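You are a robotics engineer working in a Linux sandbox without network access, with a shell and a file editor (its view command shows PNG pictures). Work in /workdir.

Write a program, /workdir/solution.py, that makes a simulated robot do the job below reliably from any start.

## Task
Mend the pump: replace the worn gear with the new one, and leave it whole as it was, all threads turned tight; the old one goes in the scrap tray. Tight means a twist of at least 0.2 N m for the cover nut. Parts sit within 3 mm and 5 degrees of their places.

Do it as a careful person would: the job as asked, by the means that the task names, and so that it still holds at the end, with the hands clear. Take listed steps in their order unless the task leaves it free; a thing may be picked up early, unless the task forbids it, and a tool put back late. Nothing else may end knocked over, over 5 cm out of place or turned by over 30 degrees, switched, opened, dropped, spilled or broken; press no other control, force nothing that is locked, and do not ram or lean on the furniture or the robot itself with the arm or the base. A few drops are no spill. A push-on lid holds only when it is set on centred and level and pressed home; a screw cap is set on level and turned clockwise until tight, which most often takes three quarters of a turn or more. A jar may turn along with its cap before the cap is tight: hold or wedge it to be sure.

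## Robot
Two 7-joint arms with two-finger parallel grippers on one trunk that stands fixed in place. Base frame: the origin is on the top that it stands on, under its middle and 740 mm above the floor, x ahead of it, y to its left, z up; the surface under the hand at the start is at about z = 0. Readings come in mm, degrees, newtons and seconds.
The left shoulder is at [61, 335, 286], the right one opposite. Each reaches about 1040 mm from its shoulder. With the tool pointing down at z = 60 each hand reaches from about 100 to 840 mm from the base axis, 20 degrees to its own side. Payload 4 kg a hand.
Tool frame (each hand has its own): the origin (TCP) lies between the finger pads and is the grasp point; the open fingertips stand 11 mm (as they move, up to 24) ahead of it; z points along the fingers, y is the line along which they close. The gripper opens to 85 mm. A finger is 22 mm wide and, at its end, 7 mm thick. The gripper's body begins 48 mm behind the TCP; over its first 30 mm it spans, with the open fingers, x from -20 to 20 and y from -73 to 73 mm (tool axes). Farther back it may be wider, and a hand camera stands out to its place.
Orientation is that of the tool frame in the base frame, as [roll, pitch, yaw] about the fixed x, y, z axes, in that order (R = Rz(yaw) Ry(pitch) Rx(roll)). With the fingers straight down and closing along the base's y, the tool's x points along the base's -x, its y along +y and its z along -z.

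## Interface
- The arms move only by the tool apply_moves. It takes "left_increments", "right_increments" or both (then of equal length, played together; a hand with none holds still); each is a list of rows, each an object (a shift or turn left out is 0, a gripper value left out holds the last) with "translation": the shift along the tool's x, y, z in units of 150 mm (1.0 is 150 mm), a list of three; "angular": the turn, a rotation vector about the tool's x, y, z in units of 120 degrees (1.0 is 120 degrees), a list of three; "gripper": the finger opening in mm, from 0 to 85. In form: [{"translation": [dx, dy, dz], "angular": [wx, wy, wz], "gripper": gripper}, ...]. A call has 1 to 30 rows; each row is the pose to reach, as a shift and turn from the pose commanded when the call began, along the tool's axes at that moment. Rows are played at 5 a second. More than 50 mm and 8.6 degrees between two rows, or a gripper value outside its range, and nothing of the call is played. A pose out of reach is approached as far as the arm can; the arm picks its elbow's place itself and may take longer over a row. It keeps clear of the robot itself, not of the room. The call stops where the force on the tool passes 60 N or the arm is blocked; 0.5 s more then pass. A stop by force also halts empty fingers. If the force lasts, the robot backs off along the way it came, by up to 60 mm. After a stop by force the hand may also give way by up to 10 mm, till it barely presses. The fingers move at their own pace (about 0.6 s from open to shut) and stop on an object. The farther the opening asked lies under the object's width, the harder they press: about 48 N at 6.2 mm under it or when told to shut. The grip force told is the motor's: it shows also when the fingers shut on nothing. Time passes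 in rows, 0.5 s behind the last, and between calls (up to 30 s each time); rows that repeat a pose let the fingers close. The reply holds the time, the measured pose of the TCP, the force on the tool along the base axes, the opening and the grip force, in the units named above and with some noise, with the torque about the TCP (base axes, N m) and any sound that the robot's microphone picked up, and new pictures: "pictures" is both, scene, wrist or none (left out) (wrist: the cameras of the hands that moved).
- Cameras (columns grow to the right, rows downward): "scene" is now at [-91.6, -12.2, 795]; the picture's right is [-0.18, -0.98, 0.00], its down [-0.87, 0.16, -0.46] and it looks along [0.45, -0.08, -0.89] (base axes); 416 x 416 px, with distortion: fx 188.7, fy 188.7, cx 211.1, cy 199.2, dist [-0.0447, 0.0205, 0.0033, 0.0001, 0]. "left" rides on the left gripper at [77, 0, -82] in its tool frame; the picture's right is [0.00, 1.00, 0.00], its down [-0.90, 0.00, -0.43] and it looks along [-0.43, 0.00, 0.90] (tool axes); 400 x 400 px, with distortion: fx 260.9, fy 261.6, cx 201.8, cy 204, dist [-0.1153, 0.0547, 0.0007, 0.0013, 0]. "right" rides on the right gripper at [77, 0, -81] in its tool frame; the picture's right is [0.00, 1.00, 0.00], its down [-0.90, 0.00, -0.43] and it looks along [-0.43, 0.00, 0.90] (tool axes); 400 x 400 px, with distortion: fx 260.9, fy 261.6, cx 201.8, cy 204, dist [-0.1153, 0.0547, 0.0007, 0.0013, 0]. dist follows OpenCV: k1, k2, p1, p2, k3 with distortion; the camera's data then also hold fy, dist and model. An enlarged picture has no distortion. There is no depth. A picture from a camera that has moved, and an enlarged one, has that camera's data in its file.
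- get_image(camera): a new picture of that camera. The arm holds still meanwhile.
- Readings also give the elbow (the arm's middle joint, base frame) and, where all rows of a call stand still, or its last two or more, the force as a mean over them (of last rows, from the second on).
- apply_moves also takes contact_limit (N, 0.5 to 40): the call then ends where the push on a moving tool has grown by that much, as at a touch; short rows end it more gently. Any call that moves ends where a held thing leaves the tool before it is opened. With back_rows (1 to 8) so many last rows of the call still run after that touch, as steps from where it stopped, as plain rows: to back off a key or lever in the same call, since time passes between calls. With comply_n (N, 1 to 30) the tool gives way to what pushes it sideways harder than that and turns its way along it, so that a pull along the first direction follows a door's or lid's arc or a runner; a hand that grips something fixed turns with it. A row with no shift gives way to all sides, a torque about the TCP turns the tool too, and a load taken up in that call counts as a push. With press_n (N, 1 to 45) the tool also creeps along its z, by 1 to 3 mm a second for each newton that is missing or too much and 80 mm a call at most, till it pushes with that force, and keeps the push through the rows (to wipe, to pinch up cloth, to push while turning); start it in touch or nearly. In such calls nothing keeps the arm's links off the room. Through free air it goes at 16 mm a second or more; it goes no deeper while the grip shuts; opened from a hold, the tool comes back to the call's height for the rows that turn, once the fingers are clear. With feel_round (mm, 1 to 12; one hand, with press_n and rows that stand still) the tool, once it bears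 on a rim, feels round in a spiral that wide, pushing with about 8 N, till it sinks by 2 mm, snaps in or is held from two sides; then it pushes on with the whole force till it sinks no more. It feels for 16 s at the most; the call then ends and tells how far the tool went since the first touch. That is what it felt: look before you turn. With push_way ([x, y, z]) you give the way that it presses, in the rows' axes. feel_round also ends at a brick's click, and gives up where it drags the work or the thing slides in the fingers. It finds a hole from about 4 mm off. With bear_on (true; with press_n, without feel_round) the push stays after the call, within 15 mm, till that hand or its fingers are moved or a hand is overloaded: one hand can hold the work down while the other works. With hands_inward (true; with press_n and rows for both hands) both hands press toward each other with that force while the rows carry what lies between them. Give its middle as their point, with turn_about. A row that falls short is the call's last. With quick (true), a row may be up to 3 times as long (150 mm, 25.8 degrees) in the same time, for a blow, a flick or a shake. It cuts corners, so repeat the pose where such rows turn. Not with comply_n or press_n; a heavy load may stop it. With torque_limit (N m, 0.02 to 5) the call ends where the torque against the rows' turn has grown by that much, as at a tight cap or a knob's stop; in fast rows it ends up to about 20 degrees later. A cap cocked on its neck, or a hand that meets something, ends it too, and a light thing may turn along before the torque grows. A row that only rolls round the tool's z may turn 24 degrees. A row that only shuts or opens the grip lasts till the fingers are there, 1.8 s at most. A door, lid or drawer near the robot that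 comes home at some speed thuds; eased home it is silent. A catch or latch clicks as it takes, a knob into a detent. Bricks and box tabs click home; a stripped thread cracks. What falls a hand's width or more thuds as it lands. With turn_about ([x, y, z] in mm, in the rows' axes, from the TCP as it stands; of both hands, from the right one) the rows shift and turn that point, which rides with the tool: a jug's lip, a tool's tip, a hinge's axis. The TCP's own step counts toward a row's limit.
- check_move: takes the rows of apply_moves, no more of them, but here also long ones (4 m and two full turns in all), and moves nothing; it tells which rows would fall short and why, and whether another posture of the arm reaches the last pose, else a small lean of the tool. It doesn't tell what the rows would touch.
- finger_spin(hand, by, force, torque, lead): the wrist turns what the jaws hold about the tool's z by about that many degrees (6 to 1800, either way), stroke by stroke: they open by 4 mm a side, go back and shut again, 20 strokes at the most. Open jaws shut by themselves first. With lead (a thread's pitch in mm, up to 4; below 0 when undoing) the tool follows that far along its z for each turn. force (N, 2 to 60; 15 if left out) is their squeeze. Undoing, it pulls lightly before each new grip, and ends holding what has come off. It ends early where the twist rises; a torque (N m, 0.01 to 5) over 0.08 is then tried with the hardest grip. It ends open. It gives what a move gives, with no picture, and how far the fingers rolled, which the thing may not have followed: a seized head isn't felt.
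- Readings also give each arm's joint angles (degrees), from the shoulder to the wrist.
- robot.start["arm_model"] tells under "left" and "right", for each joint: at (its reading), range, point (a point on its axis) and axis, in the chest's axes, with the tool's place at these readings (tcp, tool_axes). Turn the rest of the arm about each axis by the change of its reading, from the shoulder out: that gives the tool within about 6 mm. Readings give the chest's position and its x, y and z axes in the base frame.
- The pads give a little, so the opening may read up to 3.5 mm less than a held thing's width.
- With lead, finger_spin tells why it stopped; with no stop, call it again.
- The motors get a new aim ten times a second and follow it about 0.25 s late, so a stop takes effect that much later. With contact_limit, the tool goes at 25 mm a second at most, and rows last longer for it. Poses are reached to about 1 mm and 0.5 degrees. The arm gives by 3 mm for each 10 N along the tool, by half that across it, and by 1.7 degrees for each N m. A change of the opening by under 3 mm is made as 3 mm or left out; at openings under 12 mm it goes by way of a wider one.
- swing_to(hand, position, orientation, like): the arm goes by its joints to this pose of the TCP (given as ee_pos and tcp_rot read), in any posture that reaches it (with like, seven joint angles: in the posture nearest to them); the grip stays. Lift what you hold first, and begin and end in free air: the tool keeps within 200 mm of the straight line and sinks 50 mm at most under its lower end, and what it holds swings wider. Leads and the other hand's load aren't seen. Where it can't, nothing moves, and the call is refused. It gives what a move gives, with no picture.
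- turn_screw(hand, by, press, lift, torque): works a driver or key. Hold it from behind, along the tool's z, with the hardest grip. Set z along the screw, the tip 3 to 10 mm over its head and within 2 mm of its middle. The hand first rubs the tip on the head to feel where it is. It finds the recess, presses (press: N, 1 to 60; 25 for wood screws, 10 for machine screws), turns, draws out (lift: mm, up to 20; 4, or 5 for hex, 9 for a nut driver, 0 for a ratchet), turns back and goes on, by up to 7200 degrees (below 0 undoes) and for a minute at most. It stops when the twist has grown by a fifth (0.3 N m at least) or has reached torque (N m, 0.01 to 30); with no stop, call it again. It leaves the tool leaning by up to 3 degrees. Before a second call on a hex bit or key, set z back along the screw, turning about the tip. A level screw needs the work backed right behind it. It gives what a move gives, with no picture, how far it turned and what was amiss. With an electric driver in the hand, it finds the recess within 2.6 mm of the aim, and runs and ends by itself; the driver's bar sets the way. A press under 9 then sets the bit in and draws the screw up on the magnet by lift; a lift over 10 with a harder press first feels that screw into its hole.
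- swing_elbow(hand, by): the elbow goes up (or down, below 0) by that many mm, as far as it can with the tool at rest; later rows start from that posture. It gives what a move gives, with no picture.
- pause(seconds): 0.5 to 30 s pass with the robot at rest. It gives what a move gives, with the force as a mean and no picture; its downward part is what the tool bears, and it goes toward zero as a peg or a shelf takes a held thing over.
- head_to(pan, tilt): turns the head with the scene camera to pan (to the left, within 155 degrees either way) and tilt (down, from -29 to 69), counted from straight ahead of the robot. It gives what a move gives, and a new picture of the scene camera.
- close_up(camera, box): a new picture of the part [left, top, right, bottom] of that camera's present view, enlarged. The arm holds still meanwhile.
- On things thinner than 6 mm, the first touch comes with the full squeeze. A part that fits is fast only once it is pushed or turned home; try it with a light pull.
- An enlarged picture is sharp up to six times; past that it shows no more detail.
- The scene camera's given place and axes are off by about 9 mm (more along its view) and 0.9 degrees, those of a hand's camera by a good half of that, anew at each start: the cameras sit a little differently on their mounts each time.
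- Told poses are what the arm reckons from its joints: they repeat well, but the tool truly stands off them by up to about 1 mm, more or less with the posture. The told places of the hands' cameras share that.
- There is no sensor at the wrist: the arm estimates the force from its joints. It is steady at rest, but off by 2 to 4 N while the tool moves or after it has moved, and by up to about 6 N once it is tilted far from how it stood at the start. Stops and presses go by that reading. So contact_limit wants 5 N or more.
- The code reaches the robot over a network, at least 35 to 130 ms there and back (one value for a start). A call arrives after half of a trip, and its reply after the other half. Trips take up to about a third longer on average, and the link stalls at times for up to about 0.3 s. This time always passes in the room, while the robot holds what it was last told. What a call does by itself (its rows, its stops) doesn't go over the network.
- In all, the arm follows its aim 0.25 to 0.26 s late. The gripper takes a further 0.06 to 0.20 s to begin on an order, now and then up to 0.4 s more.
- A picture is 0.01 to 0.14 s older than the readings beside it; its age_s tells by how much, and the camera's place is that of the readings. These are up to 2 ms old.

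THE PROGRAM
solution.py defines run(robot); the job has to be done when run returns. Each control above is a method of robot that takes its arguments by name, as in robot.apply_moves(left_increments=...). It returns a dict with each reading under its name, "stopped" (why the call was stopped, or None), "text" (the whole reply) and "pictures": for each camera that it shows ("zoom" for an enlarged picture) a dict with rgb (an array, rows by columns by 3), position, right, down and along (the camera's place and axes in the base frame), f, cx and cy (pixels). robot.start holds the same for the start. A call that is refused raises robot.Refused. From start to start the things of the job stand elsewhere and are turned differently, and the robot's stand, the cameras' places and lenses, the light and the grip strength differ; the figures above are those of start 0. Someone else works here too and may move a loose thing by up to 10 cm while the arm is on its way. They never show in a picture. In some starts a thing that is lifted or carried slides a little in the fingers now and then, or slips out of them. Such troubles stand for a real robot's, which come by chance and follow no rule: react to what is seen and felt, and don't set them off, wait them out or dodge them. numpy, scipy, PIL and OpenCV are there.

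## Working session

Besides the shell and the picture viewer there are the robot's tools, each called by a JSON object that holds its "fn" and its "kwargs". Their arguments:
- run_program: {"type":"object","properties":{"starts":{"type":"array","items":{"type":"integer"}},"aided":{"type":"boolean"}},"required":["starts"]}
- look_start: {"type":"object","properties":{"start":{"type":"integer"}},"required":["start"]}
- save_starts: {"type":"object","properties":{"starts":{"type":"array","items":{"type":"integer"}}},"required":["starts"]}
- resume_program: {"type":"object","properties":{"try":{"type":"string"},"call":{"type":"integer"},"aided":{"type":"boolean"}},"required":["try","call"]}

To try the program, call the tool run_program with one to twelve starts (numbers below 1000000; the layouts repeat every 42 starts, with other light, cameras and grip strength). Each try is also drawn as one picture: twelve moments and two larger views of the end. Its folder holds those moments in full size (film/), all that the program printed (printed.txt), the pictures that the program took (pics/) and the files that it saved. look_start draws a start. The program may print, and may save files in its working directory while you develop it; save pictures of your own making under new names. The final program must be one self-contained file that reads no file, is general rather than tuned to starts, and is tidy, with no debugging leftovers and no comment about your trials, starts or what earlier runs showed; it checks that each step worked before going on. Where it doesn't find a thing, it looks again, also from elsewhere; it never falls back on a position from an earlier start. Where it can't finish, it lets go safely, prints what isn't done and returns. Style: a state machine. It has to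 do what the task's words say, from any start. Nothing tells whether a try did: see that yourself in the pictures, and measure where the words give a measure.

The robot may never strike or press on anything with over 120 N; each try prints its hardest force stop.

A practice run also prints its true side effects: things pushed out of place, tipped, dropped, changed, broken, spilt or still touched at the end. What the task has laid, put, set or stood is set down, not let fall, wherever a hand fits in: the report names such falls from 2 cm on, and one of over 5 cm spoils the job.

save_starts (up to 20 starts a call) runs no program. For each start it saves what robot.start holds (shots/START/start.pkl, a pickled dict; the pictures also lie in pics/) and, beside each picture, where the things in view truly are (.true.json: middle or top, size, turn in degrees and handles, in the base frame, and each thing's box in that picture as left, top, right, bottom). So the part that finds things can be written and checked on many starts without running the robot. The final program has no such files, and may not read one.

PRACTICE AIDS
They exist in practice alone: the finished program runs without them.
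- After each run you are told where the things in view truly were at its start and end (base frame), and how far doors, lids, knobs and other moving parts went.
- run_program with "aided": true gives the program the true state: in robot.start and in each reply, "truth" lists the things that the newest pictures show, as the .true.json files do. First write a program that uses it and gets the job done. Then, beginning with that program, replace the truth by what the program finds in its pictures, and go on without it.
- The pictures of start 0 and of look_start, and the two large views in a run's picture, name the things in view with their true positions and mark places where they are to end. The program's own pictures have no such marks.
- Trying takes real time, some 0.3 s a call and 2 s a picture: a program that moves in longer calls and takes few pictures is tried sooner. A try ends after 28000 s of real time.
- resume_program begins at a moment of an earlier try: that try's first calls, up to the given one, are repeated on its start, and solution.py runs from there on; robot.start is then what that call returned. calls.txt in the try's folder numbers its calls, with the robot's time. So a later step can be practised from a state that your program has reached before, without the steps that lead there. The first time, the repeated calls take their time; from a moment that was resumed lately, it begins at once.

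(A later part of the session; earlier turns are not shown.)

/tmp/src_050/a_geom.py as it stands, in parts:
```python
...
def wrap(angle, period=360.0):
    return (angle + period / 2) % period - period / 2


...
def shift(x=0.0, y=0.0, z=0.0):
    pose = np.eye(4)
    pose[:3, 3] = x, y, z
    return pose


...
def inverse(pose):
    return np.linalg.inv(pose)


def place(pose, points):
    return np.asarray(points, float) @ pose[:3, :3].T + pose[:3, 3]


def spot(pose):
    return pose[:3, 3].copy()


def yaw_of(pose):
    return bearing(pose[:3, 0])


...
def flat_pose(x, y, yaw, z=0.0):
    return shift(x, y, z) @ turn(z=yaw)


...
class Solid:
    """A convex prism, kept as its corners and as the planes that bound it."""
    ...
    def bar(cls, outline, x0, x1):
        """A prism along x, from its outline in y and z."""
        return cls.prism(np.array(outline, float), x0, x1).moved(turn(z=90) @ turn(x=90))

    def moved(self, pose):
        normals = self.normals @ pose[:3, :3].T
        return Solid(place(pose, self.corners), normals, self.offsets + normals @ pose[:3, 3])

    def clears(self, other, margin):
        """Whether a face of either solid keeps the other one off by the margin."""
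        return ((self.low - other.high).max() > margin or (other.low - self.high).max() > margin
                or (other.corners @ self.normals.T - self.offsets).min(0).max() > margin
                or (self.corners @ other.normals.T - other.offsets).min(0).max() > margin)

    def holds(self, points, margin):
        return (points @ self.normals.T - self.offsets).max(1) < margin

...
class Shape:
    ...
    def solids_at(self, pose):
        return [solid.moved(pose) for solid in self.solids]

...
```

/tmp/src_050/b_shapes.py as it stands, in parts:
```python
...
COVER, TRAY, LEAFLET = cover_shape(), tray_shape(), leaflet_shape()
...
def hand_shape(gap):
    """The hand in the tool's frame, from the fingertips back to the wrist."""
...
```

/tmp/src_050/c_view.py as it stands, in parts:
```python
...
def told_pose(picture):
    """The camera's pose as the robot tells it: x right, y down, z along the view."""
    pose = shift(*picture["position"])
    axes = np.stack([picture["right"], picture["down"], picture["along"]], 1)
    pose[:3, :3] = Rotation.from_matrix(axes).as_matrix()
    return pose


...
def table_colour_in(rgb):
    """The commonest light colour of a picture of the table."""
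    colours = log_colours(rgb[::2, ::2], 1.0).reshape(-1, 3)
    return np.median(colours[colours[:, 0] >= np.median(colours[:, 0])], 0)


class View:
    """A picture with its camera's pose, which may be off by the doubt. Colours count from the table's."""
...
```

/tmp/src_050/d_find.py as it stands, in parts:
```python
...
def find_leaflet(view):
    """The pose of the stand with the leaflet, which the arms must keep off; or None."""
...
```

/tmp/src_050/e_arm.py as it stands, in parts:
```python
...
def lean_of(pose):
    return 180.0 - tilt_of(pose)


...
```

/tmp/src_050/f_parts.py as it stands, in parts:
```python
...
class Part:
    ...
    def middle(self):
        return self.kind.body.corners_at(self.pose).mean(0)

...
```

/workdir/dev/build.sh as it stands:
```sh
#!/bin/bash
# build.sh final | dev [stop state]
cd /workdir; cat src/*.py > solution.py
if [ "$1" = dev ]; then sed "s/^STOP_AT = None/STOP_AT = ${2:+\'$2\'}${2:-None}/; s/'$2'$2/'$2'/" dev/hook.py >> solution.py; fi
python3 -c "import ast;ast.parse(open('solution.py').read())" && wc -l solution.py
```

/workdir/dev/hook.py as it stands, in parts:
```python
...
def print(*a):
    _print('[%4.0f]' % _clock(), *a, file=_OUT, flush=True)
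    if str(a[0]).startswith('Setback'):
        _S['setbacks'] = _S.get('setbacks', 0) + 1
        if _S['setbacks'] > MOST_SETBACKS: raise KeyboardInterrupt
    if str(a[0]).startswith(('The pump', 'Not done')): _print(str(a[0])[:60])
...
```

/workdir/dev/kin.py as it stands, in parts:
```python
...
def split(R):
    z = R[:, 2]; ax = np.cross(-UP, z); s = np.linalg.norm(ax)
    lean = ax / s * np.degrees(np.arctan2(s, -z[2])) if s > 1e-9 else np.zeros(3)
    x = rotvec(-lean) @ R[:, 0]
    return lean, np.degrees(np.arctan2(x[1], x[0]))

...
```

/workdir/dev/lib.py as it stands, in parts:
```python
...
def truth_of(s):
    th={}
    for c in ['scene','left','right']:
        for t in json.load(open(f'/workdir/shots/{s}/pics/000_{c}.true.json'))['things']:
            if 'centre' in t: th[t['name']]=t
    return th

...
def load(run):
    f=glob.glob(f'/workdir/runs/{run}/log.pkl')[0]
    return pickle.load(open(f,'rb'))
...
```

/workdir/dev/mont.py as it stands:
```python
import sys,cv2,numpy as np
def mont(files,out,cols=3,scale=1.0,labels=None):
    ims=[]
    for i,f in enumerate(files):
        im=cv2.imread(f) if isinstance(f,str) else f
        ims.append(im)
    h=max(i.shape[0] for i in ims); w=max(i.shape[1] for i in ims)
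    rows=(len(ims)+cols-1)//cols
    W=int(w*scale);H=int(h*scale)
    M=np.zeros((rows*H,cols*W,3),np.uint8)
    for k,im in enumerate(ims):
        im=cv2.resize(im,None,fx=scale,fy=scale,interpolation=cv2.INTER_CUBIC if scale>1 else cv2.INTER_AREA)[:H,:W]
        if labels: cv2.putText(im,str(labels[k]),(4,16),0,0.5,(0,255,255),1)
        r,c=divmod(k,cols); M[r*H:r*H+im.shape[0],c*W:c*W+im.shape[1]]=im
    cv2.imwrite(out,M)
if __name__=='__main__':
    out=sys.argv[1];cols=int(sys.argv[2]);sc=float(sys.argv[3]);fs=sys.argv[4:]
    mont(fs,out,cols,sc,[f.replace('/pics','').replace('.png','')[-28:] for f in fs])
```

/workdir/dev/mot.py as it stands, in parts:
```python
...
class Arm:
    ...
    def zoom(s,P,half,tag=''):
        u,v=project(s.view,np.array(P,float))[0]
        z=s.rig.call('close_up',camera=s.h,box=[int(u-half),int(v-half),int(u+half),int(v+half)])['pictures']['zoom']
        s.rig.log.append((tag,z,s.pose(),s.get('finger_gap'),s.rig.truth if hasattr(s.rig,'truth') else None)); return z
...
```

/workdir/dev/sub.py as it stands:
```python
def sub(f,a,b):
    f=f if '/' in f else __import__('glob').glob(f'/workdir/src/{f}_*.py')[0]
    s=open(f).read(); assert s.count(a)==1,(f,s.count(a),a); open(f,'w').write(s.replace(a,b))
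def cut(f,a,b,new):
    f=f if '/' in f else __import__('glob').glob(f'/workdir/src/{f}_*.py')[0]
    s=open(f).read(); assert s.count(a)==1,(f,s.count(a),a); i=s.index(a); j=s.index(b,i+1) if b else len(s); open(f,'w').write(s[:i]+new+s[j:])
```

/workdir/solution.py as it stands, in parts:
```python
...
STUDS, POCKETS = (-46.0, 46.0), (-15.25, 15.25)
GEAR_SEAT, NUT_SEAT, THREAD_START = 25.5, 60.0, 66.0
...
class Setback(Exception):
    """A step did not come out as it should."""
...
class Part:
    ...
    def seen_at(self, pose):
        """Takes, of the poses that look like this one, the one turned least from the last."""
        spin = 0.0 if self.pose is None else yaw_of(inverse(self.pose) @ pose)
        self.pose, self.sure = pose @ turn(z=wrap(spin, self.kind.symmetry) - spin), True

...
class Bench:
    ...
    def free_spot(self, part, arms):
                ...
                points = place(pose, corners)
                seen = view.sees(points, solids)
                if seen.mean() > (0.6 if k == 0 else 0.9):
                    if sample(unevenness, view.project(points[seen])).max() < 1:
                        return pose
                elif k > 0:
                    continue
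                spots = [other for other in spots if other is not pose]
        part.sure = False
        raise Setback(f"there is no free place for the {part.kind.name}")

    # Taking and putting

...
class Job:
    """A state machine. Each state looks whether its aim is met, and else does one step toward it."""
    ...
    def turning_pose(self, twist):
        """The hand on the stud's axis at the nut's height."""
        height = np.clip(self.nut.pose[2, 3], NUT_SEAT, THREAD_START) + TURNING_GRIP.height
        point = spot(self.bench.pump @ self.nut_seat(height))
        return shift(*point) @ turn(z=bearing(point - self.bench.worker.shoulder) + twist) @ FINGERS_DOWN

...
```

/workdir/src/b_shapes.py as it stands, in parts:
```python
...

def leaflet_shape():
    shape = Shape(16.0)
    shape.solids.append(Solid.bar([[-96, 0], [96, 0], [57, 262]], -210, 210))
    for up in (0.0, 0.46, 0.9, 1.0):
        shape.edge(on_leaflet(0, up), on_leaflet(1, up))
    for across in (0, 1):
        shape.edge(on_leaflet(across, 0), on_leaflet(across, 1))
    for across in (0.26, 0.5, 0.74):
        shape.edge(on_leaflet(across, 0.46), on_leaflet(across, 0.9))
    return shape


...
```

View /tmp/s.png

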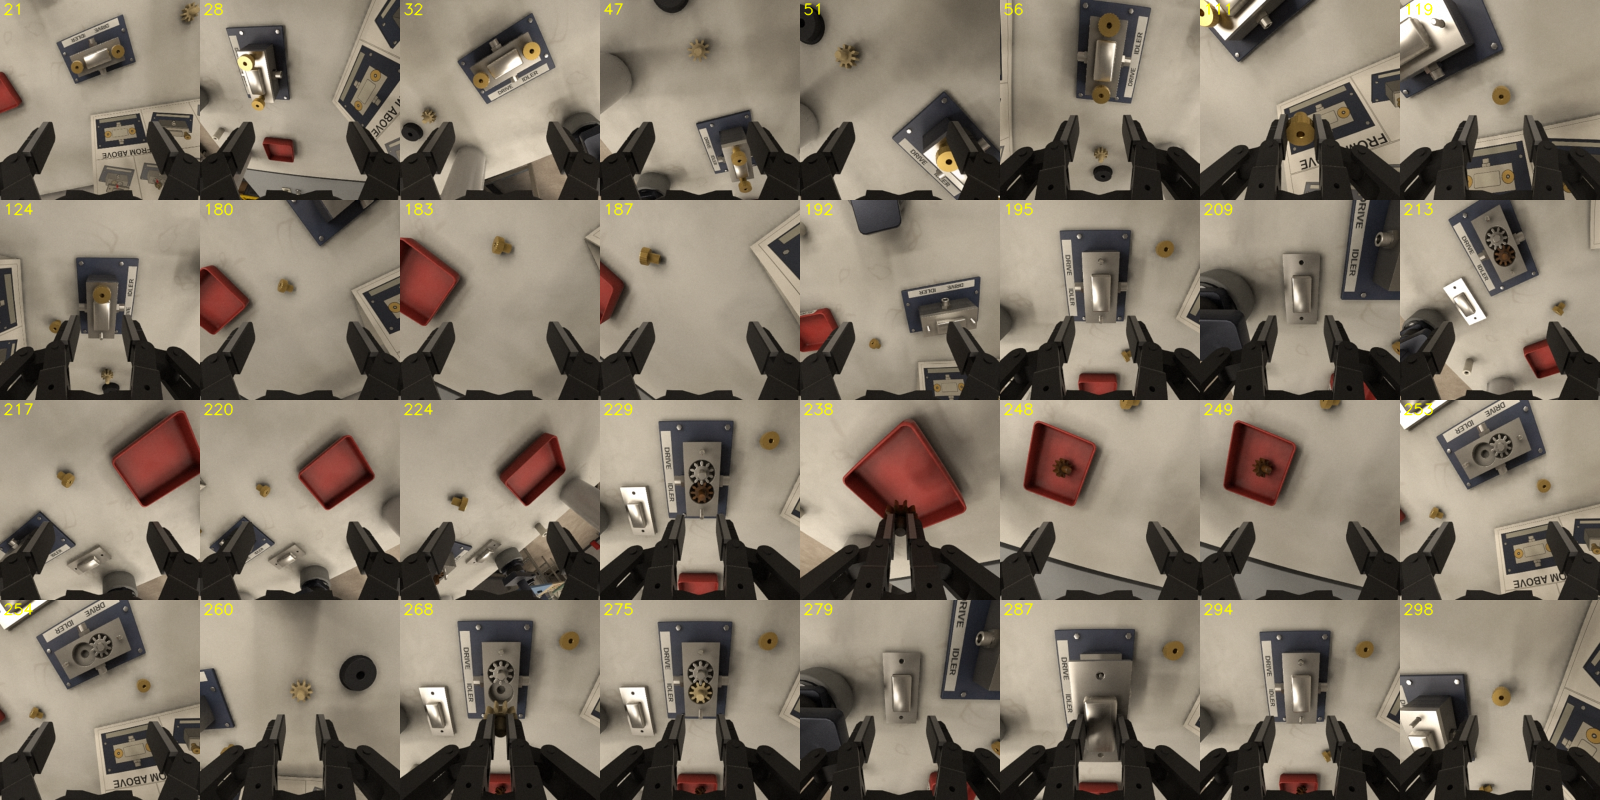

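```bash
cd /workdir; cat dev/lib.py; sed -n '/^def hand_shape/,/^COVER, TRAY/p' src/b_shapes.py | head -50; grep -n "WRIST_BEHIND_TOOL =" src/*.py; python - <<'E'
exec(open('/workdir/dev/lib.py').read())
import glob
D='/workdir/runs/050_start430766/pics/'
mount=shift(77,0,-81); mount[:3,:3]=np.array([[0,1,0],[-0.9,0,-0.43],[-0.43,0,0.9]]).T/np.array([1,0.9974,0.9974])
leaf=LEAFLET.solids_at(flat_pose(559,190,-101))[0]
def clr(tool,gap=50):
    S=hand_shape(gap).solids_at(tool); out=[]
    for s in S:
        m=-20
        while m<150 and s.clears(leaf,m): m+=1
        out.append(m-1)
    return out
for f in sorted(glob.glob(D+'*right.json')):
    d=json.load(open(f)); tool=told_pose(d)@inverse(mount)
    c=clr(tool); c2=clr(tool@shift(z=80))
    if min(c)<40 or (min(c2)<25): print(f[-14:], spot(tool).round(), round(lean_of(tool)), min(c), np.argmin(c), '| 80 on', min(c2), np.argmin(c2))
E
```

```text
import glob,pickle,sys,json
sys.path.insert(0,'/workdir/dev')
from mont import mont
for f in sorted(glob.glob('/workdir/src/*.py')):
    exec(compile(open(f).read(),f,'exec'))
np.set_printoptions(precision=2,suppress=True,linewidth=170)
def draw(view,shape,pose,scale=2,img=None,col=(0,255,0),others=(),gain=1.0):
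    if img is None: img=cv2.resize(np.clip(view.rgb[...,::-1]*gain,0,255).astype(np.uint8),None,fx=scale,fy=scale,interpolation=cv2.INTER_CUBIC)
    p,t=shape.seen_edges(pose,view.eye,[*view.hand,*others])
    for u in (view.project(place(pose,p))+0.5)*scale-0.5:
        if abs(u).max()<5000: cv2.circle(img,tuple(int(v) for v in np.round(u*16)),14,col,-1,cv2.LINE_AA,4)
    return img
def rectify(view,pose,x0,x1,y0,y1,z,res):
    xs=np.arange(x0,x1,res); ys=np.arange(y1,y0,-res); X,Y=np.meshgrid(xs,ys)
    P=place(pose,np.dstack([X,Y,np.full_like(X,z,dtype=float)]))
    return sample(np.ascontiguousarray(view.rgb[...,::-1]),view.project(P))
def tool_of(l):
    T=np.eye(4); T[:3,3]=l[2][0]; T[:3,:3]=l[2][1]; return T
def fit_dims(items,start,spread,reaches):
    """items: list of (view, f) with f(numbers)->(shape,pose)"""
    start=np.array(start,float); spread=np.array(spread,float); n=start.copy()
    for reach in reaches:
        S=[];M=[];W=[]
        for view,f in items:
            s,pose=f(n); pts,tan=s.seen_edges(pose,view.eye,view.hand)
            px,ac=view.crossings(place(pose,pts),tan@pose[:3,:3].T); ins=view.lens.shows(px,4)
            ppm=view.pixels_per_mm(place(pose,pts).mean(0)); rp=max(2.0,reach*ppm)
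            miss,st=view.nearest_edges(px,ac,rp); cols=[]
            for e in np.eye(len(n)):
                for h in(1e-4,-1e-4,1e-6):
                    s2,p2=f(n+h*e)
                    if s2 is s: q=pts
                    else: q=s2.seen_edges(p2,view.eye,view.hand)[0] if (len(s2.points)!=len(s.points) or not np.array_equal(s2.points,s.points) or str(s2.barrels)!=str(s.barrels)) else pts
                    if len(q)==len(pts): break
                cols.append(((view.project(place(p2,q))-px)*ac).sum(1)/h if len(q)==len(pts) else 0*miss)
            S.append(np.stack(cols,1)/rp);M.append(miss/rp);W.append(st*ins)
        S,M,W=map(np.concatenate,(S,M,W)); step=np.zeros(len(n))
        for w in(1,.5,.25,.25):
            t=W/(1+((M-S@step)/w)**2)**2
            H=(S.T*t)@S+np.diag(spread**-2.); step=np.linalg.solve(H,(S.T*t)@M+(start-n)/spread**2)
        n+=step
    return n

def mkview(pic,corr=None,tc=None,hand=()):
    return View(pic,told_pose(pic),np.eye(4) if corr is None else corr,3.0,table_colour_in(pic['rgb']) if tc is None else tc,hand)
def truth_of(s):
    th={}
    for c in ['scene','left','right']:
        for t in json.load(open(f'/workdir/shots/{s}/pics/000_{c}.true.json'))['things']:
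            if 'centre' in t: th[t['name']]=t
    return th

KINDS=[COVER_NUT,COVER_NUT,PUMP_COVER,SCRAP_TRAY,NEW_GEAR,WORN_GEAR,DRIVE_GEAR]
def load(run):
    f=glob.glob(f'/workdir/runs/{run}/log.pkl')[0]
    return pickle.load(open(f,'rb'))
def logview(L,i):
    e=L['views'][i]; pic={**e['pic'],'rgb':cv2.imdecode(e['pic']['rgb'],1)}
    hand=hand_shape(round(e['gap'])).solids_at(e['tool'])[:FINGER_SOLIDS] if e['tool'] is not None else []
    if 'v2' not in L: e=dict(e,tc=e['tc']-[0,e['tc'][2]/2,0])
    v=View(pic,e['told'],e['corr'],25.0 if e['cam']=='scene' else 3.0,e['tc'],hand); v.e=e; v.idx=i
    return v
def tile(imgs,cols,out,labels=None):
    h=max(i.shape[0] for i in imgs); w=max(i.shape[1] for i in imgs)
    rows=-(-len(imgs)//cols); M=np.zeros((rows*h,cols*w,3),np.uint8)
    for k,i in enumerate(imgs):
        i=i.copy()
        if labels: cv2.putText(i,str(labels[k]),(4,16),0,0.55,(0,0,255),2)
        M[k//cols*h:k//cols*h+i.shape[0],k%cols*w:k%cols*w+i.shape[1]]=i
    cv2.imwrite(out,M)
def fakebench(e):
    b=Bench.__new__(Bench); b.pump=e['pump']; b.leaflet=e['leaflet']; b.posts=[Solid.prism(circle(48,61,y,8),0,340) for y in (335,-335)]+[Solid.prism(circle(45,corners=8),0,400)]; b.arms=[]; b.leaflet_doubt=30.
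    b.parts=[Part(k) for k in KINDS]
    for p,(pose,sure) in zip(b.parts,e['parts']): p.pose,p.sure=pose,sure
    b.nuts=b.parts[:2]; b.cover,b.tray,b.new_gear,b.worn_gear,b.drive_gear=b.parts[2:]
    return b
def terr(kind,pose,truth):
    T=[t for t in truth or [] if t['name']=={'cover':'pump cover'}.get(kind.name,kind.name) and 'centre' in t]
    if not T or pose is None: return 'no truth'
    c=place(pose,[0,0,{'cover':11,'cover nut':13.5,'scrap tray':15}.get(kind.name,21.5)]); t=min(T,key=lambda t:norm(c-t['centre']))
    return 'err %s dyaw %.1f tilt %.1f/%s'%(c-t['centre'],wrap(yaw_of(pose)-t['yaw'],kind.symmetry),tilt_of(pose),t.get('tilt'))
def hand_shape(gap):
    """The hand in the tool's frame, from the fingertips back to the wrist."""
    shape = Shape(1.0)
    inner, tip = gap / 2, fingertips(gap)
    pad = Solid.bar([[inner, tip - 38], [inner + 8, tip - 38], [inner + 8, tip], [inner, tip]], -11, 11)
    back = Solid.bar([[inner + 6, tip - 40], [inner + 22, tip - 40], [inner + 13, tip - 12],
                      [inner + 6, tip - 5]], -9, 9)
    links = Solid.bar([[8, -62], [62, -75], [inner + 26, tip - 46], [inner + 4, tip - 38]], -18, 18)
    shape.solids = [solid.moved(turn(z=angle)) for solid in (pad, back, links) for angle in (0, 180)]
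    shape.block(rectangle(-20, 20, -45, 45), -80, -48)
    shape.cylinder(48, -WRIST_BEHIND_TOOL - 50, -80)
    shape.block(rectangle(30, 92, -45, 45), -180, -84)
    return shape
187_right.json [446. -69. 110.] 15 -6 4 | 80 on 8 4
386_right.json [339. -63.  86.] 49 1 7 | 80 on 1 7
```

```bash
cd /workdir; python - <<'E'
exec(open('/workdir/dev/lib.py').read())
import re,os
E_=[]
for f in sorted(glob.glob('runs/03[7-9]*/log.txt')+glob.glob('runs/04*/log.txt')):
    s=int(f.split('start')[1].split('/')[0]); m=re.search(r'leaflet \[([^\]]*)\] y(\S+)',open(f).read())
    if not m or not os.path.exists(f'shots/{s%42}'): continue
    t=truth_of(s%42).get('leaflet')
    if not t: continue
    p=np.array(m.group(1).split(),float); T=flat_pose(*t['centre'][:2],t['yaw']); e=place(inverse(T),p)[:2]; dy=wrap(float(m.group(2))-t['yaw'])
    E_.append([*e,dy])
E_=np.array(E_); print(len(E_),'mean',E_.mean(0),'sd',E_.std(0),'min',E_.min(0),'max',E_.max(0))
print(np.sort(E_[:,0]).round()); print(np.sort(E_[:,1]).round()); print(np.sort(E_[:,2]).round())
D='runs/050_start430766/pics/'
f=sorted(glob.glob(D+'*zoom.json'))[0]; d=json.load(open(f)); d['rgb']=cv2.imread(f[:-5]+'.png')[...,::-1].copy(); print(f)
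v=View(d,told_pose(d),np.eye(4),25.0,table_colour_in(cv2.imread(sorted(glob.glob(D+'*scene.png'))[-1])[...,::-1].copy()),[])
p=find_leaflet(v); print(spot(p),yaw_of(p), place(inverse(flat_pose(559,190,-101)),spot(p)))
E
grep -n "leaflet" src/g_cell.py src/h_job.py; sed -n '/^def find_leaflet/,/^$/p' src/d_find.py;  sed -n '/^def on_leaflet/,/^$/p' src/b_shapes.py
```

```text
49 mean [5.6  6.18 0.17] sd [10.49 12.62  0.98] min [-19.64 -16.69  -1.5 ] max [26.61 38.32  4.4 ]
[-20. -13. -11. -10.  -9.  -7.  -6.  -6.  -5.  -4.  -3.  -2.  -2.  -1.  -1.  -0.  -0.   2.   2.   4.   4.   5.   5.   5.   6.   6.   6.   6.   7.   8.   9.   9.  12.
  12.  12.  15.  15.  15.  15.  16.  16.  16.  17.  17.  20.  21.  24.  24.  27.]
[-17. -17. -12. -11.  -8.  -7.  -7.  -6.  -6.  -5.  -3.  -2.  -1.  -0.  -0.  -0.   0.   0.   1.   1.   2.   3.   3.   3.   4.   5.   5.   5.   6.   7.   7.   8.  11.
  12.  12.  12.  13.  14.  17.  18.  19.  19.  20.  21.  24.  28.  30.  38.  38.]
[-2. -1. -1. -1. -1. -1. -1. -1. -1. -1. -1. -0. -0. -0. -0. -0. -0. -0. -0. -0. -0. -0. -0.  0.  0.  0.  0.  0.  0.  0.  0.  0.  0.  0.  0.  0.  1.  1.  1.  1.  1.  1.
  1.  1.  1.  1.  2.  2.  4.]
runs/050_start430766/pics/011_zoom.json
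[567.06 205.66  -0.  ] -99.71811819727986 [-16.91   4.92  -0.  ]
src/g_cell.py:27:        self.leaflet, self.leaflet_doubt = None, 30.0
src/g_cell.py:49:        """The printed part of the leaflet, which has the colours of the real things."""
src/g_cell.py:50:        return [] if self.leaflet is None else [LEAFLET_PICTURES.moved(self.leaflet)]
src/g_cell.py:60:        if self.leaflet is not None:
src/g_cell.py:61:            fixed += LEAFLET.solids_at(self.leaflet) + LEAFLET.solids_at(self.leaflet @ shift(y=-self.leaflet_doubt))
src/g_cell.py:242:    def refit_leaflet(self, views):
src/g_cell.py:243:        pose, share = fit_pose(LEAFLET, views, self.leaflet, on_table(15, 3), (30, 20, 12, 8, 5, 3))
src/g_cell.py:245:            self.leaflet, self.leaflet_doubt = pose, 5.0
src/g_cell.py:332:        points = outlines(part.kind, view, known + ([] if self.leaflet is None else LEAFLET.solids_at(self.leaflet)))
src/g_cell.py:367:        if self.leaflet is not None and LEAFLET.solids_at(self.leaflet)[0].holds(part.middle[None], 60)[0]:
src/g_cell.py:368:            self.refit_leaflet(wide_views)
src/h_job.py:103:        bench.leaflet = find_leaflet(bench.scene.close_up(bench.scene.shoot(), np.array([480.0, 0, 100]), 520))
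def find_leaflet(view):
    """The pose of the stand with the leaflet, which the arms must keep off; or None."""
    found = []
    for middle in grid(300, 400, 200) + [500, 0, 0]:
        facing = bearing(middle - view.eye) - 90
        poses = [flat_pose(*middle[:2], facing + yaw) for yaw in range(-80, 81, 5)]
        found += sweep(LEAFLET, view, poses, 100, 12, keep=1)
    score, pose = max(found, key=lambda item: item[0], default=(0.0, None))
    return fit_pose(LEAFLET, [view], pose, on_table(30, 10), (20, 12, 8))[0] if score > 0.2 else None

def on_leaflet(across, up):
    """A point of the leaflet's leaning face, by its shares of the width and the height."""
    return np.array([420.0 * (across - 0.5), -96.0 + 151.0 * up, 258.0 * up])
```

```bash
cd /workdir; python - <<'E'
exec(open('dev/sub.py').read())
sub('b','''def leaflet_shape():
''','''def leaflet_room(doubt):
    """The leaflet's stand, grown to the front and the sides by the doubt about its place."""
    half = 210 + 0.8 * doubt
    return Solid.bar([[-96 - doubt, 0], [96, 0], [57, 262], [57 - doubt, 262]], -half, half)


def leaflet_shape():
''')
sub('g','''            fixed += LEAFLET.solids_at(self.leaflet) + LEAFLET.solids_at(self.leaflet @ shift(y=-self.leaflet_doubt))
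''','''            fixed.append(leaflet_room(self.leaflet_doubt).moved(self.leaflet))
''')
sub('g','''        if self.leaflet is not None and LEAFLET.solids_at(self.leaflet)[0].holds(part.middle[None], 60)[0]:
''','''        if self.leaflet is not None and leaflet_room(self.leaflet_doubt).moved(self.leaflet).holds(point[None], 45)[0]:
''')
E
sed -n '/^class Solid/,/^class Shape/p' src/a_geom.py; cat dev/t46.py | head -40
```

```text
class Solid:
    """A convex prism, kept as its corners and as the planes that bound it."""

    def __init__(self, corners, normals, offsets):
        self.corners, self.normals, self.offsets = corners, normals, offsets
        self.low, self.high = corners.min(0), corners.max(0)

    @classmethod
    def prism(cls, outline, z0, z1):
        sides = np.roll(outline, -1, 0) - outline
        normals = np.c_[sides[:, 1], -sides[:, 0]] / np.linalg.norm(sides, axis=1)[:, None]
        return cls(np.r_[at_height(outline, z0), at_height(outline, z1)],
                   np.r_[at_height(normals, 0), [UP, -UP]],
                   np.r_[(normals * outline).sum(1), z1, -z0])

    @classmethod
    def bar(cls, outline, x0, x1):
        """A prism along x, from its outline in y and z."""
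        return cls.prism(np.array(outline, float), x0, x1).moved(turn(z=90) @ turn(x=90))

    def moved(self, pose):
        normals = self.normals @ pose[:3, :3].T
        return Solid(place(pose, self.corners), normals, self.offsets + normals @ pose[:3, 3])

    def clears(self, other, margin):
        """Whether a face of either solid keeps the other one off by the margin."""
        return ((self.low - other.high).max() > margin or (other.low - self.high).max() > margin
                or (other.corners @ self.normals.T - self.offsets).min(0).max() > margin
                or (self.corners @ other.normals.T - other.offsets).min(0).max() > margin)

    def holds(self, points, margin):
        return (points @ self.normals.T - self.offsets).max(1) < margin

    def hides(self, points, eye, skin=0.15):
        """Which points cannot be seen from the eye."""
        height = points @ self.normals.T - self.offsets + skin
        slope = (eye - points) @ self.normals.T
        slope[np.abs(slope) < 1e-9] = 1e-9
        crossing = -height / slope
        enter = np.where(slope < 0, crossing, 0).max(1).clip(0)
        leave = np.where(slope > 0, crossing, 1).min(1).clip(None, 1)
        return enter < leave


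class Shape:
exec(open('/workdir/dev/lib.py').read())
class R: pass
def job_at(run,i,layout,side=0):
    L=load(run); e=L['views'][i]
    r=R(); r.start=pickle.load(open(f'/workdir/shots/{layout}/start.pkl','rb')); j=Job(r); b=j.bench; arm=b.worker=b.arms[side]
    b.pump,b.leaflet=e['pump'],e['leaflet']
    for p,(pose,sure) in zip(b.parts,e['parts']): p.pose,p.sure=pose,sure
    b.free_ys+=[b.tray.pose[1,3]-88]
    arm.aim=e['tool']
    for a in b.arms:
        a.twist=(lambda a: lambda: a.polar(a.aim)[3])(a); a.can_follow=lambda poses: True
        a.trail=[]
        def travel(poses,gap=None,a=a):
            a.trail+=poses
            if poses: a.aim=poses[-1]
        a.travel=travel
    return L,j,b,arm
if __name__=='__main__':
    L,j,b,arm=job_at('044_start2717',54,29)
    touch=arm.aim@shift(z=HOVER); g=b.new_gear; arm.held,arm.hold,arm.held_width=g,inverse(touch)@g.pose,35
    b.link.readings['left_finger_gap']=35
    arm.aim=shift(z=55)@touch; print('start',spot(arm.aim),arm.polar(arm.aim))
    b.lower=lambda m: None; b.check=lambda *a: True
    b.set_down(arm,flat_pose(302.5,-59.5,-90))
    for k,p in enumerate(arm.trail): print(k+1,spot(p@arm.hold).round(),arm.polar(p).round())
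    print('after slip',spot(L['views'][55]['parts'][4][0]))
```

```bash
cd /workdir; python - <<'E'
exec(open('dev/sub.py').read())
sub('g','''        part.sure = False
        raise Setback(f"no hand can take the {part.kind.name}")
''','''        part.sure = False
        self.leaflet_doubt /= 2                 # the room kept round the leaflet may be all that is in the way
        raise Setback(f"no hand can take the {part.kind.name}")
''')
E
dev/build.sh final; awk 'length>120' solution.py; python - <<'E'
exec(open('/workdir/dev/lib.py').read())
r=leaflet_room(30.); print(r.low,r.high, r.holds(np.array([[0,0,50.],[230,0,50],[240,0,50],[0,-120,3],[0,-130,3]]),0))
# every layout: the turning poses stay clear of the grown leaflet even with a wrong estimate
class R: pass
bad=0
for s in range(42):
    t=truth_of(s)
    if 'leaflet' not in t or 'pump cover' not in t: print(s,'no truth'); continue
    r=R(); r.start=pickle.load(open(f'/workdir/shots/{s}/start.pkl','rb')); j=Job(r); b=j.bench
    b.pump=flat_pose(*t['pump cover']['centre'][:2],t['pump cover']['yaw']); L=flat_pose(*t['leaflet']['centre'][:2],t['leaflet']['yaw'])
    for n,x in zip(b.nuts,STUDS): n.seen_at(b.pump@shift(x,0,NUT_SEAT))
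    b.worker=arm=min(b.arms,key=j.awkwardness); worst=999
    for dx,dy in ((0,0),(25,-17),(-20,-17)):
        room=leaflet_room(30.).moved(L@shift(dx,dy))
        for j.stud in (0,1):
            for tw in range(-150,151,30):
                for sol in hand_shape(42).solids_at(j.turning_pose(tw)):
                    m=0
                    while m<60 and sol.clears(room,m): m+=4
                    worst=min(worst,m)
    print(s,worst,end='; ')
E
```

```text
2272 solution.py
[-234. -126.   -0.] [234.  96. 262.] [ True  True False  True False]
0 60; 1 60; 2 60; 3 60; 4 60; 5 60; 6 60; 7 60; 8 60; 9 60; 10 60; 11 60; 12 60; 13 60; 14 60; 15 60; 16 60; 17 60; 18 60; 19 60; 20 60; 21 60; 22 60; 23 60; 24 60; 25 60; 26 60; 27 60; 28 60; 29 60; 30 60; 31 60; 32 60; 33 60; 34 60; 35 60; 36 60; 37 60; 38 60; 39 60; 40 60; 41 60; 
```

```bash
cd /workdir; cp solution.py /tmp/final_051.py; rm -rf /tmp/src_051; cp -r src /tmp/src_051
```

```text
(no output)
```

{"fn": "run_program", "kwargs": {"starts": [258476,666469,654559,246617,82614,356784,35676,496404,560598,29075,759852,580631]}}

```text
start 258476: the program ran to its end; ended at 717 s after 440 calls; force stops 0; side effects: none; picture: runs/051_start258476/film.png
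truly, at the start (base frame, mm): new gear middle [176.0, 221.0, 22.0], turned 30.0 degrees; pump cover middle [213.0, 90.0, 62.0], turned -90.0 degrees; cover nut middle [213.0, 136.0, 73.0], turned -90.0 degrees; cover nut middle [213.0, 44.0, 73.0], turned -90.0 degrees; scrap tray top [203.0, -250.0, 4.0], turned -90.0 degrees; leaflet middle [571.0, 193.0, 133.0], turned -92.0 degrees; gear holder middle [178.0, 420.0, 9.0], turned -90.0 degrees; scrap tray middle [203.0, -250.0, 15.0], turned -90.0 degrees
truly, at the end (base frame, mm): pump cover middle [213.0, 90.0, 62.0], turned -90.0 degrees; cover nut middle [213.0, 136.0, 73.0], turned 59.0 degrees; cover nut middle [213.0, 44.0, 73.0], turned 121.0 degrees; worn gear middle [209.0, -241.0, 23.0], turned -48.0 degrees; scrap tray top [203.0, -250.0, 4.0], turned -90.0 degrees; scrap tray middle [203.0, -250.0, 15.0], turned -90.0 degrees; long roller middle [-27.0, -170.0, 23.0], turned -98.0 degrees; gear holder middle [178.0, 420.0, 9.0], turned -90.0 degrees; leaflet middle [571.0, 193.0, 133.0], turned -92.0 degrees
Setback while putting the worn gear into the scrap tray: the worn gear left the fingers.
Setback while putting the cover on: the fingers shut at 0 mm, not at 28 mm.
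The pump is mended.

start 666469: the program ran to its end; ended at 677 s after 407 calls; force stops 0; side effects: none; picture: runs/051_start666469/film.png
truly, at the start (base frame, mm): new gear middle [212.0, 148.0, 22.0], turned -104.0 degrees; pump cover middle [213.0, -60.0, 62.0], turned -90.0 degrees; cover nut middle [213.0, -14.0, 73.0], turned -90.0 degrees; cover nut middle [213.0, -106.0, 73.0], turned -90.0 degrees; scrap tray top [203.0, -400.0, 4.0], turned -90.0 degrees; leaflet middle [557.0, -184.0, 133.0], turned -71.0 degrees; scrap tray middle [203.0, -400.0, 15.0], turned -90.0 degrees
truly, at the end (base frame, mm): pump cover middle [213.0, -60.0, 62.0], turned -91.0 degrees; cover nut middle [213.0, -14.0, 73.0], turned 151.0 degrees; cover nut middle [213.0, -106.0, 73.0], turned 40.0 degrees; worn gear middle [209.0, -395.0, 23.0], turned -157.0 degrees; scrap tray top [203.0, -400.0, 4.0], turned -90.0 degrees; leaflet middle [557.0, -184.0, 133.0], turned -71.0 degrees; scrap tray middle [203.0, -400.0, 15.0], turned -90.0 degrees
Setback while putting the cover nuts on: the fingers shut at 0 mm, not at 26 mm.
The pump is mended.

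start 654559: the program ran to its end; ended at 661 s after 395 calls; force stops 0; side effects: none; picture: runs/051_start654559/film.png
truly, at the start (base frame, mm): new gear middle [240.0, 241.0, 22.0], turned -104.0 degrees; pump cover middle [263.0, 90.0, 62.0], turned -90.0 degrees; cover nut middle [263.0, 136.0, 73.0], turned -90.0 degrees; cover nut middle [263.0, 44.0, 73.0], turned -90.0 degrees; scrap tray top [253.0, -250.0, 4.0], turned -90.0 degrees; leaflet middle [605.0, 176.0, 133.0], turned -91.0 degrees; scrap tray middle [253.0, -250.0, 15.0], turned -90.0 degrees; gear holder middle [228.0, 420.0, 9.0], turned -90.0 degrees
truly, at the end (base frame, mm): pump cover middle [263.0, 91.0, 62.0], turned -90.0 degrees; cover nut middle [263.0, 136.0, 73.0], turned 53.0 degrees; cover nut middle [263.0, 44.0, 73.0], turned 79.0 degrees; worn gear middle [261.0, -247.0, 23.0], turned -95.0 degrees; scrap tray top [253.0, -250.0, 4.0], turned -90.0 degrees; leaflet middle [605.0, 176.0, 133.0], turned -91.0 degrees; long roller middle [23.0, -170.0, 23.0], turned -98.0 degrees; scrap tray middle [253.0, -250.0, 15.0], turned -90.0 degrees
The pump is mended.

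start 246617: the program ran to its end; ended at 654 s after 383 calls; force stops 0; side effects: none; picture: runs/051_start246617/film.png
truly, at the start (base frame, mm): new gear middle [176.0, 265.0, 22.0], turned 98.0 degrees; pump cover middle [213.0, 90.0, 62.0], turned -90.0 degrees; cover nut middle [213.0, 136.0, 73.0], turned -90.0 degrees; cover nut middle [213.0, 44.0, 73.0], turned -90.0 degrees; scrap tray top [203.0, -250.0, 4.0], turned -90.0 degrees; leaflet middle [545.0, -32.0, 133.0], turned -79.0 degrees; scrap tray middle [203.0, -250.0, 15.0], turned -90.0 degrees; gear holder middle [178.0, 420.0, 9.0], turned -90.0 degrees
truly, at the end (base frame, mm): pump cover middle [213.0, 91.0, 62.0], turned -90.0 degrees; cover nut middle [213.0, 136.0, 73.0], turned 65.0 degrees; cover nut middle [213.0, 44.0, 73.0], turned 83.0 degrees; worn gear middle [212.0, -246.0, 23.0], turned -90.0 degrees; scrap tray top [203.0, -250.0, 4.0], turned -90.0 degrees; leaflet middle [545.0, -32.0, 133.0], turned -79.0 degrees; scrap tray middle [203.0, -250.0, 15.0], turned -90.0 degrees; long roller middle [-27.0, -170.0, 23.0], turned -98.0 degrees; gear holder middle [178.0, 420.0, 9.0], turned -90.0 degrees
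The pump is mended.

start 82614: the program ran to its end; ended at 707 s after 419 calls; force stops 0; side effects: none; picture: runs/051_start82614/film.png
truly, at the start (base frame, mm): new gear middle [189.0, 233.0, 22.0], turned 177.0 degrees; pump cover middle [213.0, 90.0, 62.0], turned -90.0 degrees; cover nut middle [213.0, 136.0, 73.0], turned -90.0 degrees; cover nut middle [213.0, 44.0, 73.0], turned -90.0 degrees; scrap tray top [203.0, -250.0, 4.0], turned -90.0 degrees; leaflet middle [600.0, -36.0, 133.0], turned -96.0 degrees
truly, at the end (base frame, mm): pump cover middle [214.0, 90.0, 62.0], turned -90.0 degrees; cover nut middle [213.0, 136.0, 73.0], turned 41.0 degrees; cover nut middle [213.0, 44.0, 73.0], turned 78.0 degrees; worn gear middle [213.0, -246.0, 23.0], turned -87.0 degrees; scrap tray top [203.0, -250.0, 4.0], turned -90.0 degrees; scrap tray middle [203.0, -250.0, 15.0], turned -90.0 degrees; gear holder middle [178.0, 420.0, 9.0], turned -90.0 degrees; long roller middle [-27.0, -170.0, 23.0], turned -98.0 degrees; leaflet middle [600.0, -36.0, 133.0], turned -96.0 degrees
Setback while putting the new gear in: the fingers shut at 0 mm, not at 12 mm.
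The pump is mended.

start 356784: the program ran to its end; ended at 667 s after 390 calls; force stops 0; side effects: none; picture: runs/051_start356784/film.png
truly, at the start (base frame, mm): new gear middle [124.0, 186.0, 22.0], turned -92.0 degrees; pump cover middle [263.0, 140.0, 62.0], turned -90.0 degrees; cover nut middle [263.0, 186.0, 73.0], turned -90.0 degrees; cover nut middle [263.0, 94.0, 73.0], turned -90.0 degrees; scrap tray top [253.0, -200.0, 4.0], turned -90.0 degrees; leaflet middle [571.0, 78.0, 133.0], turned -92.0 degrees; gear holder middle [228.0, 470.0, 9.0], turned -90.0 degrees; scrap tray middle [253.0, -200.0, 15.0], turned -90.0 degrees
truly, at the end (base frame, mm): pump cover middle [263.0, 141.0, 62.0], turned -90.0 degrees; cover nut middle [263.0, 186.0, 73.0], turned 79.0 degrees; cover nut middle [263.0, 94.0, 73.0], turned 77.0 degrees; worn gear middle [250.0, -203.0, 26.0], turned -99.0 degrees; scrap tray top [253.0, -200.0, 4.0], turned -90.0 degrees; leaflet middle [571.0, 78.0, 133.0], turned -92.0 degrees; long roller middle [23.0, -120.0, 23.0], turned -98.0 degrees; scrap tray middle [253.0, -200.0, 15.0], turned -90.0 degrees
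The pump is mended.

start 35676: the program ran to its end; ended at 759 s after 450 calls; force stops 0; side effects: none; picture: runs/051_start35676/film.png
truly, at the start (base frame, mm): new gear middle [125.0, 58.0, 22.0], turned -60.0 degrees; pump cover middle [213.0, 40.0, 62.0], turned -90.0 degrees; cover nut middle [213.0, 86.0, 73.0], turned -90.0 degrees; cover nut middle [213.0, -6.0, 73.0], turned -90.0 degrees; scrap tray top [203.0, -300.0, 4.0], turned -90.0 degrees; leaflet middle [534.0, -36.0, 133.0], turned -93.0 degrees; gear holder middle [178.0, 370.0, 9.0], turned -90.0 degrees; scrap tray middle [203.0, -300.0, 15.0], turned -90.0 degrees
truly, at the end (base frame, mm): pump cover middle [213.0, 40.0, 62.0], turned -90.0 degrees; cover nut middle [213.0, 86.0, 73.0], turned 50.0 degrees; cover nut middle [213.0, -6.0, 73.0], turned -14.0 degrees; worn gear middle [204.0, -291.0, 23.0], turned -119.0 degrees; scrap tray top [203.0, -300.0, 4.0], turned -90.0 degrees; leaflet middle [535.0, -36.0, 133.0], turned -93.0 degrees; scrap tray middle [203.0, -300.0, 15.0], turned -90.0 degrees; long roller middle [-27.0, -220.0, 23.0], turned -98.0 degrees
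Setback while putting the cover nuts on: the cover nut left the fingers.
The pump is mended.

start 496404: the program ran to its end; ended at 724 s after 436 calls; force stops 0; side effects: none; picture: runs/051_start496404/film.png
truly, at the start (base frame, mm): new gear middle [325.0, 248.0, 22.0], turned 121.0 degrees; pump cover middle [213.0, 90.0, 62.0], turned -90.0 degrees; cover nut middle [213.0, 136.0, 73.0], turned -90.0 degrees; cover nut middle [213.0, 44.0, 73.0], turned -90.0 degrees; scrap tray top [203.0, -250.0, 4.0], turned -90.0 degrees; leaflet middle [537.0, 145.0, 133.0], turned -92.0 degrees; scrap tray middle [203.0, -250.0, 15.0], turned -90.0 degrees; gear holder middle [178.0, 420.0, 9.0], turned -90.0 degrees
truly, at the end (base frame, mm): new gear middle [213.0, 75.0, 47.0], turned 36.0 degrees; pump cover middle [213.0, 91.0, 62.0], turned -90.0 degrees; cover nut middle [213.0, 136.0, 73.0], turned 75.0 degrees; cover nut middle [213.0, 44.0, 73.0], turned 54.0 degrees; worn gear middle [213.0, -246.0, 23.0], turned -90.0 degrees; scrap tray top [203.0, -250.0, 4.0], turned -90.0 degrees; leaflet middle [537.0, 145.0, 133.0], turned -92.0 degrees; scrap tray middle [203.0, -250.0, 15.0], turned -90.0 degrees; long roller middle [-27.0, -170.0, 23.0], turned -98.0 degrees
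Setback while putting the cover on: the fingers shut at 0 mm, not at 28 mm.
Setback while putting the cover nuts on: the cover nut left the fingers.
The pump is mended.

start 560598: the program ran to its end; ended at 769 s after 494 calls; force stops 0; side effects: none; picture: runs/051_start560598/film.png
truly, at the start (base frame, mm): new gear middle [237.0, 387.0, 22.0], turned -59.0 degrees; pump cover middle [213.0, -10.0, 62.0], turned -90.0 degrees; cover nut middle [213.0, 36.0, 73.0], turned -90.0 degrees; cover nut middle [213.0, -56.0, 73.0], turned -90.0 degrees; scrap tray top [203.0, -350.0, 4.0], turned -90.0 degrees; leaflet middle [560.0, 86.0, 133.0], turned -88.0 degrees; scrap tray middle [203.0, -350.0, 15.0], turned -90.0 degrees; gear holder middle [178.0, 320.0, 9.0], turned -90.0 degrees
truly, at the end (base frame, mm): pump cover middle [213.0, -9.0, 62.0], turned -90.0 degrees; cover nut middle [213.0, 36.0, 73.0], turned -103.0 degrees; cover nut middle [213.0, -56.0, 73.0], turned 77.0 degrees; worn gear middle [216.0, -343.0, 23.0], turned -139.0 degrees; scrap tray top [203.0, -350.0, 4.0], turned -90.0 degrees; long roller middle [-27.0, -270.0, 23.0], turned -98.0 degrees; scrap tray middle [203.0, -350.0, 15.0], turned -90.0 degrees; leaflet middle [560.0, 86.0, 133.0], turned -88.0 degrees
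Setback while laying the cover nuts aside: the cover nut left the fingers.
Setback while putting the cover on: the fingers shut at 0 mm, not at 28 mm.
Setback while putting the cover nuts on: the cover nut left the fingers.
The pump is mended.

start 29075: the program ran to its end; ended at 675 s after 414 calls; force stops 0; side effects: none; picture: runs/051_start29075/film.png
truly, at the start (base frame, mm): new gear middle [193.0, 404.0, 22.0], turned -118.0 degrees; pump cover middle [213.0, -10.0, 62.0], turned -90.0 degrees; cover nut middle [213.0, 36.0, 73.0], turned -90.0 degrees; cover nut middle [213.0, -56.0, 73.0], turned -90.0 degrees; scrap tray top [203.0, -350.0, 4.0], turned -90.0 degrees; leaflet middle [600.0, -4.0, 133.0], turned -91.0 degrees; scrap tray middle [203.0, -350.0, 15.0], turned -90.0 degrees; gear holder middle [178.0, 320.0, 9.0], turned -90.0 degrees
truly, at the end (base frame, mm): pump cover middle [213.0, -10.0, 62.0], turned -90.0 degrees; cover nut middle [213.0, 36.0, 73.0], turned 53.0 degrees; cover nut middle [213.0, -56.0, 73.0], turned 81.0 degrees; worn gear middle [218.0, -350.0, 23.0], turned -129.0 degrees; scrap tray top [203.0, -350.0, 4.0], turned -90.0 degrees; long roller middle [-27.0, -270.0, 23.0], turned -98.0 degrees; scrap tray middle [203.0, -350.0, 15.0], turned -90.0 degrees; gear holder middle [178.0, 320.0, 9.0], turned -90.0 degrees
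The pump is mended.

start 759852: the program ran to its end; ended at 835 s after 550 calls; force stops 0; side effects: none; picture: runs/051_start759852/film.png
truly, at the start (base frame, mm): new gear middle [118.0, 126.0, 22.0], turned 108.0 degrees; pump cover middle [213.0, -110.0, 62.0], turned -90.0 degrees; cover nut middle [213.0, -64.0, 73.0], turned -90.0 degrees; cover nut middle [213.0, -156.0, 73.0], turned -90.0 degrees; scrap tray top [203.0, -450.0, 4.0], turned -90.0 degrees; leaflet middle [559.0, -203.0, 133.0], turned -90.0 degrees; scrap tray middle [203.0, -450.0, 15.0], turned -90.0 degrees
truly, at the end (base frame, mm): pump cover middle [213.0, -110.0, 62.0], turned -90.0 degrees; cover nut middle [213.0, -64.0, 73.0], turned 56.0 degrees; cover nut middle [213.0, -156.0, 73.0], turned 16.0 degrees; worn gear middle [201.0, -445.0, 23.0], turned -102.0 degrees; scrap tray top [203.0, -452.0, 4.0], turned -90.0 degrees; gear holder middle [178.0, 220.0, 9.0], turned -90.0 degrees; leaflet middle [559.0, -203.0, 133.0], turned -90.0 degrees
Setback while putting the new gear in: the new gear left the fingers.
Setback while putting the new gear in: the fingers met something on the way to the new gear.
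The pump is mended.

start 580631: the program ran to its end; ended at 716 s after 439 calls; force stops 0; side effects: none; picture: runs/051_start580631/film.png
truly, at the start (base frame, mm): new gear middle [213.0, -205.0, 22.0], turned -73.0 degrees; pump cover middle [510.0, -87.0, 62.0], turned 0.0 degrees; cover nut middle [464.0, -87.0, 73.0], turned 0.0 degrees; cover nut middle [556.0, -87.0, 73.0], turned 0.0 degrees; scrap tray top [850.0, -97.0, 4.0], turned 0.0 degrees; leaflet middle [405.0, 248.0, 133.0], turned -16.0 degrees
truly, at the end (base frame, mm): new gear middle [525.0, -87.0, 47.0], turned -89.0 degrees; pump cover middle [509.0, -88.0, 62.0], turned 0.0 degrees; cover nut middle [464.0, -87.0, 73.0], turned 103.0 degrees; cover nut middle [556.0, -87.0, 73.0], turned 97.0 degrees; scrap tray top [851.0, -97.0, 4.0], turned 0.0 degrees; leaflet middle [405.0, 248.0, 133.0], turned -16.0 degrees; gear holder middle [180.0, -122.0, 9.0], turned 0.0 degrees
Setback while putting the new gear in: the fingers shut at 0 mm, not at 12 mm.
The pump is mended.
```

```bash
cd /workdir; python dev/proof.py /tmp/p.png 051 258476:213,90,-90,203,-250 666469:213,-60,-90,203,-400 654559:263,90,-90,253,-250 246617:213,90,-90,203,-250 82614:213,90,-90,203,-250 356784:263,140,-90,253,-200 35676:213,40,-90,203,-300 496404:213,90,-90,203,-250 560598:213,-10,-90,203,-350 29075:213,-10,-90,203,-350 759852:213,-110,-90,203,-451 580631:510,-87,0,851,-97
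```

```text
(no output)
```

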